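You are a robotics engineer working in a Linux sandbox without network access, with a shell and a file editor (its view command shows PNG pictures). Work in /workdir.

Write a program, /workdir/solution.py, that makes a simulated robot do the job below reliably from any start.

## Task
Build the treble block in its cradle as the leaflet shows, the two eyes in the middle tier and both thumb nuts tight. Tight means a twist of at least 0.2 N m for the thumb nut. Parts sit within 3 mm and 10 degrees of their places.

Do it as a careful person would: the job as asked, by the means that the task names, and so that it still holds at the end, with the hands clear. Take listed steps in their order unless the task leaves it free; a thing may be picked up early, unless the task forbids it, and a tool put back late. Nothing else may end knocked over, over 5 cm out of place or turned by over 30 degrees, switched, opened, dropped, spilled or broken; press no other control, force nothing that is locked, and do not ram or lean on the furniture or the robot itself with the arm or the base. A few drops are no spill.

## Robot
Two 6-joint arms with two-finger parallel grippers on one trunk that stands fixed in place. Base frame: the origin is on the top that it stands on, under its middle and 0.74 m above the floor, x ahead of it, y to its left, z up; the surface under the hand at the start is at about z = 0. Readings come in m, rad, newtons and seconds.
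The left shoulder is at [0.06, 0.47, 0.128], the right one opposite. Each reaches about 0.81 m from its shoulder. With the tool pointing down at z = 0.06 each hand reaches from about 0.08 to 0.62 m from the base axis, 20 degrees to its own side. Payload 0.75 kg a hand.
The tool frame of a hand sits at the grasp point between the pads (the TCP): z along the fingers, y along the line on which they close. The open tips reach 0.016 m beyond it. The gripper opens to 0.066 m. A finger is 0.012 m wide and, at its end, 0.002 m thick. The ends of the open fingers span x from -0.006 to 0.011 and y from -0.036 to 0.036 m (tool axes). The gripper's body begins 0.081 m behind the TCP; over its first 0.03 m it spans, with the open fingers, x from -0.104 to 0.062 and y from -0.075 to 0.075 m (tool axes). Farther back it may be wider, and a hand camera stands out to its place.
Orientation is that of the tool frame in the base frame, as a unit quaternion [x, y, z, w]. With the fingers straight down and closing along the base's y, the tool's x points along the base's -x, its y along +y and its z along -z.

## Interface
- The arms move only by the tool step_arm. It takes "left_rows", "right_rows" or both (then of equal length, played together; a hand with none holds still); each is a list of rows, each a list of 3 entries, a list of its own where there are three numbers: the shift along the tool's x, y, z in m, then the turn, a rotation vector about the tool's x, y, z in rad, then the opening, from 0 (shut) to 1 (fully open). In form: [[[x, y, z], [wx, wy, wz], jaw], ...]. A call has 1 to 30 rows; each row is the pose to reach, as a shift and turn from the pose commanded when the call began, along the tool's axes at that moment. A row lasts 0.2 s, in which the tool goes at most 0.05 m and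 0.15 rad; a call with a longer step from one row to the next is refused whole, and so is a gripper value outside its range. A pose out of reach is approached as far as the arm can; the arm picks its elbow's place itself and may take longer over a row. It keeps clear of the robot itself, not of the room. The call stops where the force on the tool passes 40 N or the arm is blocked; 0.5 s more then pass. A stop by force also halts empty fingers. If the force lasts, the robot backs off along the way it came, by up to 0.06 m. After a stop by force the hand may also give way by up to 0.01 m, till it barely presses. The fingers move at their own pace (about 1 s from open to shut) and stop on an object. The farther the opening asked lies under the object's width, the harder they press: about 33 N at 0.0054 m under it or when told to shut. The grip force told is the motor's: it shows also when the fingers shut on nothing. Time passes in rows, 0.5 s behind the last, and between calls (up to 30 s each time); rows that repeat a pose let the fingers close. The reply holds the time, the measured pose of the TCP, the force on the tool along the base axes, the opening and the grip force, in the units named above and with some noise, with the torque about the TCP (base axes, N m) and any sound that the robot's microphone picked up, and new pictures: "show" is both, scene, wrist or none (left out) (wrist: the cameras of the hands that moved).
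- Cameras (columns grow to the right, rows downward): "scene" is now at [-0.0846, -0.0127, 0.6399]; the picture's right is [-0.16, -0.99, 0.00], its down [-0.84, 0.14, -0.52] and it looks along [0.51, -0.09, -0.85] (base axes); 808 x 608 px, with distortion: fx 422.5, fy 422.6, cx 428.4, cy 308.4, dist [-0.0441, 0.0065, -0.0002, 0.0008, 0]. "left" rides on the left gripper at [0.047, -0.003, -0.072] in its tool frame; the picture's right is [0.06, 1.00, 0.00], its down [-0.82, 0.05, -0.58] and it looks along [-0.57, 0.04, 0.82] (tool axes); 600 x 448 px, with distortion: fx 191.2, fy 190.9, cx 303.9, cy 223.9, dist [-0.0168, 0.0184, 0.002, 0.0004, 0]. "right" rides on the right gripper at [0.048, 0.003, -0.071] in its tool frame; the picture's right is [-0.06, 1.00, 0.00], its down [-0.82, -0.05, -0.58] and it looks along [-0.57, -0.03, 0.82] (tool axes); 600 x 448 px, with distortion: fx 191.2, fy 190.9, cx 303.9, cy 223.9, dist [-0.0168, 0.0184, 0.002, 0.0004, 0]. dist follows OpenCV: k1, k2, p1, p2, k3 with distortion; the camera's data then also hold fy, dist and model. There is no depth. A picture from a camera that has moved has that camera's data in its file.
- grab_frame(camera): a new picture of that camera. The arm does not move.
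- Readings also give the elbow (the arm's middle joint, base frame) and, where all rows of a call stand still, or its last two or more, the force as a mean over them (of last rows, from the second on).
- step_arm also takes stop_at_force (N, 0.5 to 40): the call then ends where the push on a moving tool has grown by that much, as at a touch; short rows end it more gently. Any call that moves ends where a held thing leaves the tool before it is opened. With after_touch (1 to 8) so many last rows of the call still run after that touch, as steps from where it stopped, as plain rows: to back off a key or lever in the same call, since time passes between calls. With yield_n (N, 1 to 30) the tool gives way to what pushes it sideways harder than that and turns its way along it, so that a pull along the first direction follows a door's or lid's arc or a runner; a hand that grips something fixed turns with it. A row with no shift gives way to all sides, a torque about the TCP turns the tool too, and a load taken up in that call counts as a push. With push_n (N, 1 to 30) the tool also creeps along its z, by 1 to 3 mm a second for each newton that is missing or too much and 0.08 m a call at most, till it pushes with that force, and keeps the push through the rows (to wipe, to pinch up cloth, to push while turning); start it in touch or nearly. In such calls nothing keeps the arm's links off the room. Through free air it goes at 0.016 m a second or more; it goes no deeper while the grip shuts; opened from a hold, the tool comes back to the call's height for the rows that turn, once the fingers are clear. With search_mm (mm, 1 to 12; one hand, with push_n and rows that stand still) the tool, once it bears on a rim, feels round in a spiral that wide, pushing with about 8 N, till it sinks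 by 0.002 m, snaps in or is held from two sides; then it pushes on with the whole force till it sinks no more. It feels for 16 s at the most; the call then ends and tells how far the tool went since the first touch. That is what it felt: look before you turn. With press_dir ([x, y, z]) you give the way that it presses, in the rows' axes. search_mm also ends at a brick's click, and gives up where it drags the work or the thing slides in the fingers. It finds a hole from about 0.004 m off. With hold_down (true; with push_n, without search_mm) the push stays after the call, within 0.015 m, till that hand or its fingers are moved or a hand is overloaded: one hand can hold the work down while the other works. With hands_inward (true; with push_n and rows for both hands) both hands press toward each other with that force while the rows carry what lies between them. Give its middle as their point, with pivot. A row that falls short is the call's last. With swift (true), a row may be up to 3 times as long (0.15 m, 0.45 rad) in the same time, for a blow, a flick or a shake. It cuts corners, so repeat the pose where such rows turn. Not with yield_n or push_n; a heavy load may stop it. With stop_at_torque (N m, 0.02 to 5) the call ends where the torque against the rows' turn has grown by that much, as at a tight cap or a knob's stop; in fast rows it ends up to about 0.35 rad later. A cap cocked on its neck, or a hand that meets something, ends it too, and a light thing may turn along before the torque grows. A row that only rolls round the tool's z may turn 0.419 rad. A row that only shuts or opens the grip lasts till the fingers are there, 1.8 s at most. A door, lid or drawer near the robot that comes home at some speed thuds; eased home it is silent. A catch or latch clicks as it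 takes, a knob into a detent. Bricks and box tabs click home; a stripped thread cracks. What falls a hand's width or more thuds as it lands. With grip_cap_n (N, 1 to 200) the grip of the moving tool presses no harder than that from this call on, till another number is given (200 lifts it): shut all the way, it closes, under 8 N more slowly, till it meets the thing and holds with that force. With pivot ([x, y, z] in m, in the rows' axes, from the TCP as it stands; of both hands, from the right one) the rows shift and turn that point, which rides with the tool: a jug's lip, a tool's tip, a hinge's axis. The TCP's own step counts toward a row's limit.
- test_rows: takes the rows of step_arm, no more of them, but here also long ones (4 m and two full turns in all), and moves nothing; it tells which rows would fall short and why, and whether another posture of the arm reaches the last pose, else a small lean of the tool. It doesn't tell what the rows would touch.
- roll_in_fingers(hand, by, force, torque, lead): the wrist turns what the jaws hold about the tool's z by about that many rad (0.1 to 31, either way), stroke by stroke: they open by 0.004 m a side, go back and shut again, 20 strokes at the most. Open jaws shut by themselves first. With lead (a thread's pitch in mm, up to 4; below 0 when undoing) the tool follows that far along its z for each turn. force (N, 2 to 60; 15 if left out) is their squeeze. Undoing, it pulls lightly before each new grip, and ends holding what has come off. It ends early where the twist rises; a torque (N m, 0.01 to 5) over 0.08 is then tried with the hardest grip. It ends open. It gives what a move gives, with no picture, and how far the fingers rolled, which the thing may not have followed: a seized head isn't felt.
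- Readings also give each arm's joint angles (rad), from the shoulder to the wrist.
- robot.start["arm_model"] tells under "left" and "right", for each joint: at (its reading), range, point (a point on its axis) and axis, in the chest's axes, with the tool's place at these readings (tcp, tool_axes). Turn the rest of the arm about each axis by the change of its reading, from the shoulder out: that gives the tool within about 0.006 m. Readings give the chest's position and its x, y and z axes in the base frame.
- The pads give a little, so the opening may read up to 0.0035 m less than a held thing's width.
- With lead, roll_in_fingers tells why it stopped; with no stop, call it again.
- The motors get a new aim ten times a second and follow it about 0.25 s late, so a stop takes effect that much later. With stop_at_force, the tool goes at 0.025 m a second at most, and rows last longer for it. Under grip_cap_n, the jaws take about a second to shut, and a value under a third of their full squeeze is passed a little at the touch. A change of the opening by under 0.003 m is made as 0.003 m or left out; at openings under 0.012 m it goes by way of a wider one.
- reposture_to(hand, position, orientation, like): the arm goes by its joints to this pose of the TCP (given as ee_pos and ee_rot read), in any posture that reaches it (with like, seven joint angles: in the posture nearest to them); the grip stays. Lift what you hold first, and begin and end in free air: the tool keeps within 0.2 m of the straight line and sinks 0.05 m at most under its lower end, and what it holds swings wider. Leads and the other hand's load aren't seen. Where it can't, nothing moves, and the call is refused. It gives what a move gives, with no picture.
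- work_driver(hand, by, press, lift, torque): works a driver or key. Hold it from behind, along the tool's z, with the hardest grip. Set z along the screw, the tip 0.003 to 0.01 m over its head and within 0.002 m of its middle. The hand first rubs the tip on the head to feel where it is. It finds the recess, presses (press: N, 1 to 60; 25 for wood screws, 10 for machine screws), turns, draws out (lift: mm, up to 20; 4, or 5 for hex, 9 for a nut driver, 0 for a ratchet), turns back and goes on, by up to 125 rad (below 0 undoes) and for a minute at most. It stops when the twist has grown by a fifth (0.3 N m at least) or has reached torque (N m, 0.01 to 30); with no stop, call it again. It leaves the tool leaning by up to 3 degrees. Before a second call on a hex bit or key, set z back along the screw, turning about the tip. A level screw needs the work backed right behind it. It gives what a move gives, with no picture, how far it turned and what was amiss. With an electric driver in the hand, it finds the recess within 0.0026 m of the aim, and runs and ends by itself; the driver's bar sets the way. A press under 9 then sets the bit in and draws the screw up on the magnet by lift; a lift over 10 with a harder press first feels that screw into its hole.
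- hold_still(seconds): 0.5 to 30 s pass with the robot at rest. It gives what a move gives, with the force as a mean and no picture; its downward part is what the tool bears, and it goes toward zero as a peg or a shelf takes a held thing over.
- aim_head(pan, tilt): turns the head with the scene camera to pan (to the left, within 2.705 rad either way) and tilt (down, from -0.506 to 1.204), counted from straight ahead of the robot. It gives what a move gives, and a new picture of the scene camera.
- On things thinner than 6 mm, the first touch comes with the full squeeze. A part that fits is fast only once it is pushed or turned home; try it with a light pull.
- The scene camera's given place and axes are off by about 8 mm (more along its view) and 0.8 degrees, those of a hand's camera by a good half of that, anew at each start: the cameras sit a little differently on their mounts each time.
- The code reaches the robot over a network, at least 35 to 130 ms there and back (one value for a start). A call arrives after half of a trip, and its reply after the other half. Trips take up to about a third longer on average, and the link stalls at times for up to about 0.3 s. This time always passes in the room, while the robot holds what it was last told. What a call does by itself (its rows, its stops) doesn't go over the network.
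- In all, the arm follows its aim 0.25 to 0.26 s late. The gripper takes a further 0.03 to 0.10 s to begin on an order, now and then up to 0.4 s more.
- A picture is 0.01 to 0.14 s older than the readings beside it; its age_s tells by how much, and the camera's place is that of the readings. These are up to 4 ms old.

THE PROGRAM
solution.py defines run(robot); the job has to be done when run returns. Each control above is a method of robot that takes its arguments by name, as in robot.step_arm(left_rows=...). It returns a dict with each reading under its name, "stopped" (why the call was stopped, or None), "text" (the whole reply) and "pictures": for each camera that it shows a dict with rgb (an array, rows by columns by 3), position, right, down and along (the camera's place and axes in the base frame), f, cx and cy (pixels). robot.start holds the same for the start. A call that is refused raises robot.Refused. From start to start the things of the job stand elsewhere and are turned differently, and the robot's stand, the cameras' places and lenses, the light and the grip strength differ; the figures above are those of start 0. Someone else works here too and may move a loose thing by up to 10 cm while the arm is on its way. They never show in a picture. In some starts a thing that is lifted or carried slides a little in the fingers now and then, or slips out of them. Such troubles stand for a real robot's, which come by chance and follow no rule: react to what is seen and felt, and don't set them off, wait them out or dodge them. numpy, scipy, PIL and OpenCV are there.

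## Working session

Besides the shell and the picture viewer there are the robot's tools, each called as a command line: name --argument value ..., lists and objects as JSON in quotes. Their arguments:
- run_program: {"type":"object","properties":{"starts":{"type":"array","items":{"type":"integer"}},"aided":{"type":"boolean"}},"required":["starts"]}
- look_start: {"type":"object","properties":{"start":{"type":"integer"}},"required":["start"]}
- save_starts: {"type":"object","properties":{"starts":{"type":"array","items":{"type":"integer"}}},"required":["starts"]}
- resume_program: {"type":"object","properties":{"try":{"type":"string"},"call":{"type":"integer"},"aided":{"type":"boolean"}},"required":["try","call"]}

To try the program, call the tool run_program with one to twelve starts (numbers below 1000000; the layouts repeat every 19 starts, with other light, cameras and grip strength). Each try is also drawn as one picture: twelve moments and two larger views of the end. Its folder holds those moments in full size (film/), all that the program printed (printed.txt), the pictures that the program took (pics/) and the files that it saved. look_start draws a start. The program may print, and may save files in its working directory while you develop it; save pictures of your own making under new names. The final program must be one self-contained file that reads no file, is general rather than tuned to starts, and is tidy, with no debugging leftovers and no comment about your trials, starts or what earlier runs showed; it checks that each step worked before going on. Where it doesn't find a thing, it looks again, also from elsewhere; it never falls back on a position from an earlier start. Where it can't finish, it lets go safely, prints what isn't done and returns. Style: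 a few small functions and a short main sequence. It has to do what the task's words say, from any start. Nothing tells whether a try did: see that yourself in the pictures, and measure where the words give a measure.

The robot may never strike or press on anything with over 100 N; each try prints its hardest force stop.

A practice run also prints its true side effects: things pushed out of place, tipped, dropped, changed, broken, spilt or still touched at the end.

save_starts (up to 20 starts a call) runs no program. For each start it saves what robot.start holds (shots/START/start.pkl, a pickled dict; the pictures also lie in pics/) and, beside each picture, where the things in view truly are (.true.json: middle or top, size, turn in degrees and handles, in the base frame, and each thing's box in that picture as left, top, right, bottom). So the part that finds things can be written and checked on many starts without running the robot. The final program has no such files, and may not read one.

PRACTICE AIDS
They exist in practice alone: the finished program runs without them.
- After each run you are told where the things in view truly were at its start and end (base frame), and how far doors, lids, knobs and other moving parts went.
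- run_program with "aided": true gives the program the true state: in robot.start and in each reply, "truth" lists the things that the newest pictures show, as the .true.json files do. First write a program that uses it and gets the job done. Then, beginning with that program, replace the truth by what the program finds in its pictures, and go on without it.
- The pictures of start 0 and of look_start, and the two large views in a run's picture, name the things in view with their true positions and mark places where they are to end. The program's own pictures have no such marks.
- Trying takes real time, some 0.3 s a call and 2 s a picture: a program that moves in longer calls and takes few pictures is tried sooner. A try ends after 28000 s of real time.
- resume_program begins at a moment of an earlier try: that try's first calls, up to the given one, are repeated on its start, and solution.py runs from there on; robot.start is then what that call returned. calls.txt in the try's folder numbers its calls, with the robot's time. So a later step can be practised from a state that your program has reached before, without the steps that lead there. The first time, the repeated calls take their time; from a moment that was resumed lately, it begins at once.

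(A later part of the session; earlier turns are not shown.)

```bash
cd /workdir
sed -n '/STEP 0/,$p' runs/028_start40/detail.txt | cut -c1-140 | awk 'NR<=215' | grep -v "pick\|width"
```

```text
[34 L-1]   STEP 0 bolted cheek
[34 L-1] plan bolted cheek 0.8 left direct w 12 lean -5 drop 0 take 0.3 put 0.5 [0.53 0.33]
[40 L2]   in hand [ 0.6 -0.3  2.6 -3.5 -1.4  1.4]
[42 L4]   line 10 [ 0.7  0.5 -0.2  4.4 -3.9 -3.3] 0.94
[43 L5]   line 10 [ 0.3  0.6 -2.4 -0.4 -2.1 -0.5] 0.94
[44 L5]   lower 0 [-0.3  0.3  0.4 -3.9  2.3  2.4] [ 15.4 -18.5  14.7]
[46 L6]   put [-0.1  0.1  0.2 -1.4  2.8  1.7] share 0.87
[47 L6]   STEP 1 wooden spacer
[47 L6] plan wooden spacer 2.8 left direct w 54 lean 5 drop 0 take 0.3 put 0.3 [0.42 0.39]
[53 L9]   in hand [ 0.9 -0.5  0.8 -2.4  0.5 -1.5]
[56 L11]   line 101 [-0.2 -0.8  0.5 -4.3  5.6  0.2] 0.83
[57 L11]   lower 87 [ 0.6  1.  -1.9  3.3 -1.3  3.8] [ 4.6 -6.   6.2]
[58 L12]   line 88 [ 0.3  0.8 -2.4  2.6 -0.9  0.8] 0.87
[59 L13]   line 88 [-0.7  0.5  0.8 -1.8 -0.1  1.9] 0.87
[60 L14]   line 88 [-0.7 -0.1  1.6 -1.7  4.4 -1.7] 0.88
[61 L14]   lower 74 [-0.2  0.5 -0.3 -0.   2.9 -1.8] [ 3.5 -4.3  6.5]
[62 L14]   lower 55 [-0.3  0.3  0.6 -2.2  3.  -0.9] [ 2.9 -3.3  6.4]
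[63 L14]   lower 37 [-0.3  0.4 -0.3 -2.6  3.3 -1.5] [ 3.6 -4.6  6.4]
[64 L14]   lower 18 [ 0.4  0.8 -0.2 -0.5  2.6 -2.1] [ 0.4 -0.9  6.4]
[65 L14]   lower 0 [-0.4 -0.6  4.9 -4.2  5.8 -0.9] [-4.4  6.  10.4]
[66 L14]   settle [-0.4 -0.6  4.9 -4.2  5.8 -0.9] [-4.3  5.3  9.4]
[67 L15] wiggle wooden spacer 0 4.9 [-0.1 -0.2  3.6 -5.3  5.5  8.5] [-1.1  1.9  7.2]
[68 L16] wiggle wooden spacer 0 3.6 [ 0.2 -0.5  3.7 -4.8 -1.3  9.8] [-5.3  7.   4.7]
[70 L17]   put [-0.4 -0.2 -0.2 -9.1  5.6 16.6] share 0.83
[71 L17]   STEP 2 wooden spacer
[71 L17] plan wooden spacer 2.9 left direct w 28 lean -35 drop 0 take 0.3 put 0.7 [0.25 0.4 ]
[77 L20]   in hand [ 0.7 -0.8 -0.2  3.2  2.4 21.5]
[81 L22]   line 101 [ 0.1  0.8 -0.5  1.1 -1.5  1.3] 0.86
[82 L22]   lower 87 [ 0.5  0.8  0.7  3.2 -2.7 -1.1] [ 0.8 -3.1  5.9]
[83 L23]   line 88 [-0.3  0.5 -1.3  1.1  4.  -2.5] 0.88
[84 L24]   line 88 [-0.1  0.3  0.2  0.4 -1.  -1.6] 0.86
[85 L24]   lower 74 [ 0.2  0.1  0.5  0.8 -0.1 -0.8] [-1.4  2.2  4.1]
[86 L24]   lower 56 [ 0.2  0.2 -0.7  1.3 -2.7 -1.8] [ 3.4 -6.7  5.9]
[87 L24]   lower 37 [ 0.2  0.1  0.7  3.  -2.8 -2. ] [ 1.8 -4.5  5.9]
[88 L24]   lower 19 [ 0.2 -0.   0.8  3.1 -1.4 -1.1] [ 1.8 -5.   4.9]
[89 L24]   lower 0 [ 0.3  0.2  0.6  4.7 -3.3 -1.1] [ 0.8 -3.5  4.4]
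[91 L25]   put [-0.   0.2 -0.5 -2.3 -0.7 -6.8] share 0.86
[92 L25]   STEP 3 bush
[92 L25] plan bush 2.6 right direct w 19 lean -15 drop 3 take 0.2 put 2.2 [ 0.18 -0.27]
[101 L28]   in hand [-0.5  0.6  0.8 -2.6  6.4 -1.5]
[104 L30]   line 88 [-0.6  1.4 -0.5 -7.2  5.   0.9] 0.60
[105 L31]   line 88 [-0.4 -0.8 -5.  -4.6 -6.1 -2.2] 0.62
[106 L32]   line 88 [ 1.  -0.3 -0.7 -2.9 -1.6  2.8] 0.73
[107 L33]   line 88 [ 0.4 -0.8 -1.5 -1.2 -2.7 -0.2] 0.75
[108 L34]   line 88 [-0.5  0.7 -0.3 -6.   6.2  3.3] 0.79
[109 L34]   lower 74 [-0.8  0.6  3.9 -5.2  4.4  1. ] [16.2 22.9  2.6]
[110 L34]   settle [-0.8  0.6  4.1 -5.4  4.6  1. ] [15.  20.1  1.4]
[111 L35] slid? bush 0.79 0.60 [-0.7 -0.8  0.9 -3.3 15.2 -0.8]
[111 L36] wiggle bush 74 4.1 [  0.3  -0.6   7.7 -21.3  21.8  -0.1] [ 7.2  9.7 -1.7]
[112 L37] wiggle bush 74 7.7 [  0.7  -0.    6.  -20.1  20.6  -3.5] [-5.8 -8.5 -8.4]
[113 L38]   line 88 [ 0.1 -1.2 -6.2  2.2 -7.6  0.4] 0.73
[114 L39]   line 88 [ 0.5  0.8  2.9 -1.7  6.  -3.9] 0.77
[115 L40]   line 88 [ 0.7  0.5 -0.  -1.9  4.  -3.1] 0.77
[116 L41]   line 88 [ 1.4  0.7 -5.2  6.  -9.3 -0.5] 0.79
[117 L42]   line 88 [ 0.4  1.2 -1.8  3.2 -3.5  2.2] 0.79
[118 L43]   line 88 [ 1.2  0.   0.3 -1.1 -4.2  3.6] 0.83
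[119 L44]   line 88 [-1.3  0.9  1.3  2.5  2.2 -3.6] 0.77
[120 L45]   line 88 [-0.7 -0.3  2.  -2.9  6.1  1.4] 0.83
[121 L45]   lower 74 [-0.5 -0.   6.8  2.1  7.  -1.7] [20.9 29.6  6.5]
[122 L45]   settle [-0.6 -0.1  6.9  1.6  7.7 -1.9] [18.8 26.7  5.2]
[123 L46] wiggle bush 74 6.9 [-1.5 -0.9 12.6 -6.2 20.9  0.4] [15.9 22.4  5.5]
[124 L47] wiggle bush 74 12.6 [-0.9 -1.2 15.2 -9.  20.1 -3.1] [-6.8 -9.8 -6.8]
[125 L48]   line 88 [ 0.3 -0.9 -0.9  1.7 -0.2 -0.6] 0.81
[126 L49]   line 88 [ 0.5 -0.7 -0.3 -0.9 -1.5  2.2] 0.83
[127 L50]   line 88 [ 0.2 -0.7 -0.4  0.4  2.7  2. ] 0.85
[128 L50]   lower 74 [ 0.1 -0.1  3.  -1.9  6.3 -3.9] [21.9 31.4  5. ]
[129 L50]   settle [-0.1  0.1  0.   2.9  3.3 -1.5] [-16.6 -24.1  -6.1]
[130 L50]   lower 56 [-0.5  0.2  6.1 -2.4  7.2 -7. ] [19.5 27.7  4. ]
[131 L50]   settle [-0.8  0.2  2.6 -3.4  5.8 -2.1] [4.1 5.  8. ]
[132 L50]   lower 39 [-0.6 -0.1  8.  -4.  10.6 -2.1] [17.9 25.6  1.9]
[133 L50]   settle [-0.1  0.   2.4 -2.4  0.8 -2.9] [-13.3 -19.   -2.5]
[134 L50]   lower 21 [-0.8 -0.3  3.2 -2.1  0.5 -2.5] [4.8 8.4 5. ]
[135 L50]   settle [-0.8 -0.3  2.8 -2.   0.5 -2.6] [4.6 6.6 5.5]
[136 L50]   lower 3 [-0.8 -0.3  3.7 -2.   3.  -6.3] [4.4 7.1 6.1]
[137 L50]   settle [-0.7 -0.3  3.2 -1.9  2.8 -6.4] [3.7 4.4 5.2]
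[139 L51]   put [-0.5  0.1 -0.6  1.7 -1.5  0. ] share 0.73
[140 L51]   STEP 4 sheave
[140 L51] plan sheave 0.8 left direct w 52 lean 5 drop 0 take 0.3 put 0.3 [ 0.2  -0.03]
[149 L54]   in hand [ 0.1  0.7 -0.1 -2.5 -6.2 -2.9]
[151 L56]   line 88 [-0.8 -0.9 -0.6 -4.6 -5.4  3.1] 0.68
[152 L57]   line 88 [-0.5  0.  -1.4 -3.6 -1.2  2.8] 0.69
[153 L57]   lower 74 [-1.   0.5 -3.1  6.5  1.8 -2.3] [-11.7  16.2  -4.3]
[154 L57]   lower 57 [-0.2 -0.7  1.1  4.7  1.4 -0.8] [ 4.3 -4.8  6.8]
[155 L57]   lower 44 [-0.7  0.2  0.5  5.4  2.3  0. ] [ 3.6 -4.2  6.1]
[156 L57]   lower 30 [-1.3  0.9  0.4  7.9  3.9  0.7] [ 4.2 -5.8  5.8]
[157 L58]   line 20 [-1.1  0.5 -0.  -0.4 -1.3  0.2] 0.66
[158 L59]   line 20 [-0.1  0.6 -1.  -1.3  0.7 -0.9] 0.67
[159 L59]   lower 6 [ 0.6 -0.1  1.6 -5.7 -1.3  0.5] [ 2.7 -4.1  5.9]
[160 L59]   lower 0 [ 0.1  0.8  1.  -4.3  0.9  1.5] [ 4.2 -5.1  5.6]
[162 L60]   put [-0.1  0.4 -0.4  2.5 18.3 -0. ] share 0.67
[163 L60]   STEP 5 partition
[163 L60] plan partition 1.5 right direct w 58 lean -15 drop 0 take 0.3 put 0.9 [ 0.42 -0.18]
[168 L61] Trying again, as the partition is not where it was
[173 L62] add partition [ 0.32  -0.175] 1.87
[173 L62] plan partition 1.7 right direct w 58 lean -25 drop 0 take 0.3 put 0.6 [ 0.32 -0.17]
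[179 L65]   in hand [-1.   0.3 -0.7 -4.6  2.5 -1.5]
[181 L67]   line 84 [ 0.7  1.4  0.4  2.5  8.  -1.5] 0.85
[182 L68]   line 84 [ 0.5  0.1 -2.1 -1.2 -2.3 -0.2] 0.86
[183 L68]   lower 70 [ 0.6  0.5  0.7  1.8 -0.6 -1.4] [4.2 5.3 5.9]
[184 L69]   line 71 [-0.4 -0.5 -0.8  2.9 -1.9 -0.8] 0.85
[185 L70]   line 71 [ 0.2 -0.1  1.9  2.5  1.7 -0.4] 0.86
[186 L70]   lower 57 [-0.1  0.4  1.6 -4.2  3.2 -3. ] [3.2 3.2 6.3]
[187 L70]   lower 39 [-0.1  0.6  2.1 -2.  -1.6  0.3] [0.  0.1 6.8]
[188 L70]   lower 20 [-0.3  0.7  1.2 -2.8  0.  -1. ] [1.1 1.4 6.5]
[189 L70]   lower 0 [-0.3  0.7  0.9 -2.3  0.   0.7] [2.8 4.6 9.5]
[191 L71]   put [-0.1  0.3 -0.3  9.  -1.9  0.6] share 0.79
[192 L71]   STEP 6 small eye
[192 L71] plan small eye 1.0 left direct w 53 lean -15 drop 0 take 0.2 put 0.6 [0.34 0.48]
[199 L74]   in hand [ 0.3 -0.3 -0.1 -3.8 -1.6  7.3]
[202 L76]   line 74 [ 0.6 -0.3 -3.1 -2.4 -5.6  2.9] 0.79
[203 L76]   lower 60 [ 0.3 -1.1 -0.2  0.4 -0.9  1.1] [ 20.2 -19.3   1.4]
[204 L77]   line 61 [-0.5 -0.5 -0.3 -1.2 -4.7  2.8] 0.74
[205 L78]   line 61 [ 1.   1.3 -4.6 -2.  -6.   1.6] 0.81
[206 L79]   line 61 [ 0.2 -0.1 -1.9 -1.6 -2.6  2.6] 0.79
[207 L79]   lower 47 [ 0.6 -0.5 -1.2  1.4 -0.9 -0.1] [ 6.4 -7.   4.8]
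[208 L79]   lower 31 [ 0.1 -0.2  0.5  0.1 -0.1  1.1] [ 5.7 -5.5  4.8]
[209 L79]   lower 15 [-0.1 -0.6  4.3 -3.8  2.2  2.5] [ 4.1 -3.4  5.2]
[210 L79]   settle [ 0.1 -0.3  3.2 -2.8  1.8  0.9] [ 4.6 -4.5  5.8]
[211 L79]   lower 0 [-0.7 -0.6  2.8 -2.6  3.2 -1.6] [ 3.1 -3.8  5.1]
[212 L79]   settle [-0.6 -0.6  2.4 -2.3  2.8 -2.4] [ 1.9 -2.3  3.6]
[214 L80]   put [ -0.4  -0.2  -2.3 -17.2 -10.6  -4.5] share 0.85
[215 L80]   STEP 7 large eye
[215 L80] plan large eye 4.0 left direct w 54 lean 15 drop 1 take 0.6 put 0.6 [0.28 0.28]
[223 L84]   in hand [ 1.   0.2  0.2 -2.5 20.4 11.1]
[226 L86]   line 74 [-0.1 -0.2 -5.4 -2.2 10.3  4.8] 0.76
[227 L86]   lower 60 [ 0.7 -0.1 -1.4 -0.5  6.3 -0.9] [ 20.4 -24.1   2.8]
[228 L87]   line 61 [-0.8 -0.5 -1.7  3.   2.9 -0.1] 0.76
[229 L88]   line 61 [-0.1  0.  -0.7  3.3  3.4 -3.3] 0.78
[230 L88]   lower 47 [ 1.5  0.5  7.4  1.3 -7.4  1.3] [ 8.7 -8.2 15.8]
[231 L88]   settle [ 1.4  0.4  7.4  1.1 -7.4  1.4] [ 7.  -7.4 14.4]
[232 L89] wiggle large eye 47 7.4 [ 0.2 -0.1 -6.6 -9.6  7.6 -4.1] [ 5.5 -7.7  3.3]
[233 L89]   lower 20 [ 0.2  0.   0.  -5.5 -0.6 -3.1] [ 2.7 -5.3  4.1]
[234 L89]   lower 1 [ 0.   0.1  0.9 -3.3 -4.2  0.6] [ 1.2 -0.2  4. ]
[236 L90]   put [-0.7  0.3 -0.1 -6.1 20.  -3.1] share 0.84
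[237 L90]   STEP 8 bush
[237 L90] plan bush 1.2 right direct w 19 lean -15 drop 0 take 0.3 put 0.8 [ 0.27 -0.09]
[245 L93]   in hand [ 0.3  0.5  0.3 -2.9  4.   4.9]
[248 L95]   line 61 [-0.1 -0.1 -3.3  2.7 -0.7 -3.7] 0.69
[249 L95]   lower 47 [ 0.3  0.4  6.9 -6.   6.3 -0.6] [18.7 26.5  5.1]
[250 L95]   settle [ 1.   0.7 -2.3  0.8 -7.4 -0.5] [-18.1 -24.8  -6.4]
[251 L95]   lower 30 [ 0.   0.4  4.9 -3.5 -1.7 -1.5] [17.9 24.4  5.2]
[252 L95]   settle [ 0.1  0.4  4.8 -3.5 -2.  -1.5] [16.  23.4  2.8]
[253 L96] wiggle bush 30 4.8 [ 0.1  0.3  7.3 -1.4  5.3  5.1] [ 0.9  0.4 -3.7]
[254 L97] wiggle bush 30 7.3 [ 0.5  0.2  5.6 -2.2  3.9  0.3] [17.9 23.5  3.9]
[256 L97]   lower 20 [ 0.2  0.3  2.6 -0.2  3.5  3. ] [4.4 3.2 7.3]
[257 L97]   settle [ 0.2  0.2  2.1 -0.2  3.4  2.9] [3.8 2.3 5.9]
[258 L97]   lower 0 [0.1 0.1 0.7 0.2 2.3 2.9] [3.2 2.4 6.7]
[260 L98]   put [ 0.1  0.2 -1.4  0.6  0.4  0. ] share 0.68
[261 L98]   STEP 9 sheave
[261 L98] plan sheave 1.2 right direct w 52 lean -15 drop 0 take 0.2 put 0.8 [ 0.32 -0.34]
[267 L101]   in hand [ -0.4   0.3   0.5   5.9 -11.2  -3.2]
[270 L103]   line 61 [-0.4 -1.1 -1.6 -0.1  0.2  2.2] 0.81
[271 L104]   line 61 [-0.3  0.7 -0.3 -1.3  1.3 -2.3] 0.82
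[272 L104]   lower 47 [ 0.2  0.5  1.3  1.2  1.2 -4.1] [20.3 27.5  3.8]
[273 L104]   lower 30 [ 0.8 -0.2  1.5 -1.7  1.  -5. ] [2.3 4.2 5.9]
[274 L105]   line 20 [ 0.2 -0.2 -0.2 -2.1  0.1 -3.3] 0.83
[275 L105]   lower 6 [-0.3  0.6  1.6  0.8  0.3  1.7] [3.  3.4 6.3]
[276 L105]   lower 0 [ 0.5  0.7 -0.2  2.9 -4.1  1.7] [0.  0.6 5.4]
[278 L106]   put [-0.6  0.3  0.1  4.3 -9.6 -0. ] share 0.91
[279 L106]   STEP 10 partition
[279 L106] plan partition 1.7 right direct w 58 lean -15 drop 0 take 0.6 put 0.9 [ 0.58 -0.28]
[284 L109]   in hand [ 0.6  0.  -1.   1.9  6.7 -7.6]
[286 L111]   line 57 [-0.7  0.5 -3.8  1.4  0.3 -0.3] 0.90
[287 L111]   lower 43 [-1.   0.6  3.6 -4.8 -2.3 -1.1] [ 1.8  2.3 -4.4]
[288 L111]   settle [-0.5  0.9 -2.8  1.7  4.9 -1.5] [-17.7 -25.5  -7.2]
[289 L112]   line 44 [-0.1  1.7 -2.  -0.1  3.8  2.4] 0.88
[290 L113]   line 44 [-1.2  0.7 -3.3  2.9  5.1  3.4] 0.89
[291 L114]   line 44 [-0.1 -0.4 -0.  -1.3 -2.2 -2.5] 0.90
[292 L114]   lower 30 [-0.3 -0.2  7.6 -6.4 -6.1 -2.4] [19.1 26.9  5.5]
[293 L114]   settle [-0.3  0.3 -1.6  5.   4.  -2.8] [-15.2 -21.   -5.4]
[294 L114]   lower 14 [-0.5  0.1  5.7  1.8 -2.5 -5.3] [19.7 28.2  2.8]
[295 L114]   settle [-0.3 -0.   5.9  1.2 -3.2 -5.4] [17.9 26.   3.1]
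[296 L115] wiggle partition 14 5.9 [ 0.5 -0.4  9.1 -7.2 -7.4 -0.8] [15.4 18.1  4.8]
[297 L116] wiggle partition 14 9.1 [  0.4  -0.3  12.5 -11.5  -6.7   2.2] [16.2 20.2  6.5]
[299 L117]   line 44 [ 0.1  0.6 -3.6  4.3  4.6 -5.7] 0.86
[300 L118]   line 44 [-1.4 -0.  -0.9  2.6  3.5  0.3] 0.88
[301 L119]   line 44 [ 0.7 -0.1  0.8  1.7  1.9  1.4] 0.87
[302 L119]   lower 30 [ 1.1 -1.1  8.6 -9.8 -7.7 -2.1] [20.3 27.3  5. ]
[303 L119]   settle [  1.   -1.2   8.8 -10.   -7.7  -2.2] [17.9 25.8  3.7]
[304 L120] wiggle partition 30 8.8 [  2.   -0.2  14.  -13.9 -13.1  -2.2] [6.8 8.2 1. ]
[305 L121] wiggle partition 30 14.0 [  2.4  -0.9  17.7 -20.5 -19.1   1. ] [ 9.3 13.7  2.5]
```

```bash
cd /workdir && cat w/jt.py; python3 w/jt.py 028_start40 right 104 138 | cut -c1-200;  python3 w/jt.py 028_start40 right 289 306 | cut -c1-200
```

```text
"""jt.py RUN side a b: read joints, reading-command, torques (command replayed through a resumed run's parent: give PARENT as 5th arg)"""
from dev import *
run,side,a,b=sys.argv[1],sys.argv[2],int(sys.argv[3]),int(sys.argv[4]); log=loadlog(run); sg=np.array([-1,1,1,-1,1,-1]) if side=='left' else 1
if len(sys.argv)>5: log=loadlog(sys.argv[5])[:1+min(n for n,_ in pickle.load(open(glob.glob(f"runs/{run}*/states.pkl")[0],"rb")).values())]+log[1:]
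for n,(name,kw,r,_) in enumerate(log[:b+1]):
    if name=='reposture_to' and kw['hand']==side: C=pose(Rotation.from_quat(kw['orientation']).as_matrix(),kw['position'])
    if side+'_rows' in kw: m=kw[side+'_rows'][-1]; C=C@twist(np.r_[m[0],m[1]])
    if n>=a:
        q=np.delete(r[side+'_joint angles'],2)*sg; T,ax,at=chain(q,side); qc=inverse(C,side)
        F=np.array(r[side+'_contact_force']); M=np.array(r[side+'_wrist_torque']); tau=(ax*(M+np.cross(T[:3,3]-at,F))).sum(1)
        f=lambda v,k='%5.0f':''.join(k%x for x in v)
        print(n,'q',f(q*1e3,'%6.0f'),'| q-qc',f((q-qc)*1e3),'| tau',f(tau,'%5.1f'))
104 q    946   794   698   112  1440  2552 | q-qc    -0   -2   21   -1   -8   -1 | tau  -0.4 -3.5 -3.1  0.1 -1.4  0.0
105 q    949   815   670   110  1457  2562 | q-qc     0   13    2    0   -1    4 | tau   0.4 -1.0  0.2  0.2  0.8 -0.0
106 q    953   808   668   103  1466  2560 | q-qc     3    7    6   -2    1    2 | tau   0.7 -0.3  1.8  0.3  2.4  0.0
107 q    953   820   649    99  1478  2566 | q-qc     2   14   -2   -2    6    5 | tau   0.3 -0.7  0.8  0.1  1.4 -0.0
108 q    951   810   663    98  1468  2559 | q-qc    -0    2   18   -0   -8   -2 | tau   0.6  2.1  4.6  0.1  4.1  0.0
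109 q    951   808   700    98  1435  2557 | q-qc    -2   48    3    2    2   -3 | tau  -0.5 -1.4 -5.4  0.2 -5.1  0.0
110 q    951   808   700    98  1435  2557 | q-qc    -2   48    3    2    2   -3 | tau  -0.8 -0.7 -4.5 -0.1 -4.6  0.0
111 q    953   803   695    98  1438  2560 | q-qc    -4   43   -2    2    4    0 | tau  -0.4  0.9 -1.5 -0.1 -2.3  0.1
112 q    953   799   705    96  1433  2562 | q-qc    -4   39    8    0   -1    2 | tau   0.0  4.7  4.2 -0.1  1.9  0.0
113 q    956   873   557    89  1545  2576 | q-qc     1   21    0    1    2    2 | tau  -0.2 -3.5 -4.1  0.1 -2.9  0.0
114 q    956   848   572    86  1539  2578 | q-qc     2   -2   19   -1   -9    4 | tau  -0.1 -2.4 -1.4  0.1 -0.1  0.0
115 q    955   848   583    87  1532  2576 | q-qc     1  -10   39   -1  -23    3 | tau   0.4 -0.8  0.4  0.2  1.1  0.1
116 q    956   867   562    87  1550  2576 | q-qc     2    3   25   -2  -12    3 | tau   1.2  4.0  6.1  0.1  5.2  0.0
117 q    955   871   546    87  1559  2573 | q-qc     1    7   16   -3   -7    0 | tau   0.8  4.5  7.1  0.1  6.2 -0.0
118 q    955   869   543    91  1564  2573 | q-qc     1    3   20    0   -4   -2 | tau   0.9  4.6  7.1 -0.0  6.1  0.1
119 q    955   880   520    86  1571  2580 | q-qc     1   12   -1   -3    4    3 | tau  -0.5  0.2  1.7 -0.1  2.3  0.0
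120 q    955   867   539    91  1557  2574 | q-qc     1    3   13   -0   -5   -1 | tau  -0.7 -3.4 -3.0 -0.0 -1.5 -0.0
121 q    955   855   593    87  1517  2573 | q-qc     1   53  -11   -5   14    5 | tau  -0.6 -3.7 -7.5  0.0 -6.9  0.0
122 q    955   855   595    87  1515  2573 | q-qc     1   53   -9   -5   12    5 | tau  -0.5 -2.9 -6.5  0.1 -6.2  0.0
123 q    955   843   600    89  1506  2569 | q-qc    -2   41   -4   -3    4    1 | tau  -0.5 -2.9 -5.7 -0.0 -5.2 -0.0
124 q    955   841   595    91  1513  2574 | q-qc    -2   39   -9   -1   11    6 | tau   0.1  3.7  3.8 -0.1  2.3  0.0
125 q    956   876   534    89  1562  2578 | q-qc     2   10    7   -3   -2    2 | tau   0.5  1.8  3.5 -0.1  3.4  0.0
126 q    955   874   534    94  1564  2574 | q-qc     2    8    9    1   -1   -0 | tau  -0.1 -3.8 -3.7  0.2 -2.2  0.0
127 q    956   871   541    91  1559  2574 | q-qc     3    5   16   -2   -6   -1 | tau   0.6  1.1  2.8  0.2  2.9  0.0
128 q    955   846   623    91  1496  2571 | q-qc     3   42   24   -3  -12    4 | tau  -0.5 -3.0 -7.6  0.1 -7.3  0.0
129 q    955   855   618    91  1499  2569 | q-qc     3    4   20   -3   -7    2 | tau   0.3  3.9  6.7 -0.0  5.8 -0.0
130 q    953   840   686    93  1440  2566 | q-qc     1   45   10   -2   -1    8 | tau  -0.5 -2.8 -7.0  0.1 -6.3  0.0
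131 q    953   841   693    94  1433  2559 | q-qc     1   -1   17   -1   -8    1 | tau  -0.4 -4.5 -3.4  0.2 -1.1  0.1
132 q    953   834   749    94  1379  2553 | q-qc     1   40   13   -2   -3    3 | tau  -0.4 -2.0 -6.4 -0.0 -5.7  0.0
133 q    953   845   747    96  1381  2553 | q-qc     1    4   11   -0   -1    3 | tau   0.3  2.4  5.3 -0.2  4.4  0.0
134 q    953   853   787    96  1333  2546 | q-qc     1    7    1   -2    5    3 | tau   0.4 -3.1 -3.3  0.3 -1.6  0.0
135 q    953   853   787    96  1332  2546 | q-qc     1    7    1   -2    4    3 | tau  -0.1 -3.4 -3.2  0.2 -1.4  0.0
136 q    953   860   833    98  1279  2543 | q-qc     1    4    7   -1    1    7 | tau   0.2 -3.9 -3.5  0.2 -1.4 -0.0
137 q    953   860   834    98  1278  2543 | q-qc     1    4    8   -1   -0    7 | tau  -0.4 -3.2 -2.6 -0.0 -0.9  0.0
138 q    953   860   834    98  1278  2543 | q-qc     1    4    8   -1   -0    7 | tau  -0.4 -1.6 -2.4 -0.0 -1.5  0.0
289 q    946   798   691   120  1445  2529 | q-qc     3    3   18   -3   -8   -1 | tau   0.5  1.1  3.2  0.1  3.0  0.0
290 q    942   801   689   124  1449  2525 | q-qc     0    3   24   -1   -9   -5 | tau   0.6  1.9  4.8  0.0  4.3  0.1
291 q    942   799   681   124  1449  2531 | q-qc     0   -1   23   -1  -12   -1 | tau   0.1  0.7  2.7  0.0  2.7 -0.0
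292 q    942   785   730   124  1408  2525 | q-qc    -0   42   17   -2   -5    1 | tau  -0.6 -3.0 -7.3  0.1 -6.2  0.1
293 q    942   801   730   126  1408  2525 | q-qc    -0    6   17   -0   -5    1 | tau   0.6  3.4  6.3 -0.1  5.0  0.0
294 q    942   789   780   127  1363  2519 | q-qc    -0   48   10   -1    4    4 | tau  -0.4 -2.1 -7.2  0.1 -6.4 -0.0
295 q    942   789   780   127  1361  2519 | q-qc    -0   48   10   -1    2    4 | tau  -0.3 -2.2 -6.7  0.2 -5.8  0.0
296 q    942   784   780   126  1358  2515 | q-qc    -4   43   10   -2    6    0 | tau  -1.5 -2.8 -5.6 -0.2 -4.3 -0.1
297 q    944   780   777   122  1361  2513 | q-qc    -2   39    7   -6    9   -2 | tau  -1.3 -3.8 -6.6 -0.0 -4.8 -0.0
298 q    944   780   738   122  1400  2519 | q-qc    -1   39   19   -6   -4   -5 | tau   0.2  4.8  4.3 -0.3  1.9 -0.1
299 q    944   801   691   124  1442  2534 | q-qc     2    3   29   -1  -15    4 | tau   0.1 -3.1 -3.5  0.3 -2.0  0.0
300 q    941   794   695   126  1443  2525 | q-qc    -0   -1   34   -0  -14   -2 | tau  -0.2 -3.4 -3.7  0.2 -2.0  0.1
301 q    942   803   672   126  1454  2527 | q-qc    -0    8   12   -0   -2   -0 | tau   0.1 -2.1 -1.0  0.2  0.1  0.0
302 q    942   785   730   124  1401  2522 | q-qc     0   49    5   -4    3    4 | tau  -1.0 -2.7 -7.2 -0.1 -6.4  0.0
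303 q    942   784   730   124  1401  2522 | q-qc     0   48    5   -4    3    4 | tau  -0.3 -1.9 -6.4  0.1 -5.8  0.0
304 q    946   777   728   124  1401  2524 | q-qc     1   41    3   -4    9    6 | tau  -0.6 -0.2 -1.8 -0.2 -1.7 -0.0
305 q    944   768   731   126  1396  2519 | q-qc    -1   32    6   -2    4    1 | tau  -0.1 -1.0 -3.3  0.1 -2.9  0.0
306 q    942   806   634   127  1478  2536 | q-qc     1   10   20   -2  -15    3 | tau   0.2 -2.9 -3.8  0.4 -2.6  0.0
```

```bash
cd /workdir && ls && wc -l s/*.py && cat mk
```

```text
__pycache__
mk
pics
runs
s
shots
solution.py
start0
w
  143 s/a_geo.py
  138 s/b_shapes.py
  254 s/c_view.py
  114 s/d_belief.py
  183 s/e_arm.py
  173 s/f_plan.py
  239 s/g_world.py
  335 s/h_work.py
   24 s/z_main.py
 1603 total
#!/bin/bash
cd /workdir
if [ "$1" = final ]; then cat s/[a-z]_*.py | grep -v '#DBG' > solution.py
else cat s/[a-z]_*.py w/log2.py > solution.py; fi
if [ "$1" = from ]; then python3 - "$2" "$3" <<'P'
import sys,glob,pickle,base64,zlib
d=glob.glob(f'runs/{sys.argv[1]}*/states.pkl')[0]; n,blob=pickle.load(open(d,'rb'))[int(sys.argv[2])]
open('solution.py','a').write(f"import base64,zlib\nRESUME=({n},zlib.decompress(base64.b64decode({base64.b64encode(zlib.compress(blob))!r}))); RESUME_STEP={sys.argv[2]}\n")
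print(d.split('/')[1],'call',n)
P
fi
python3 -m py_compile solution.py
```

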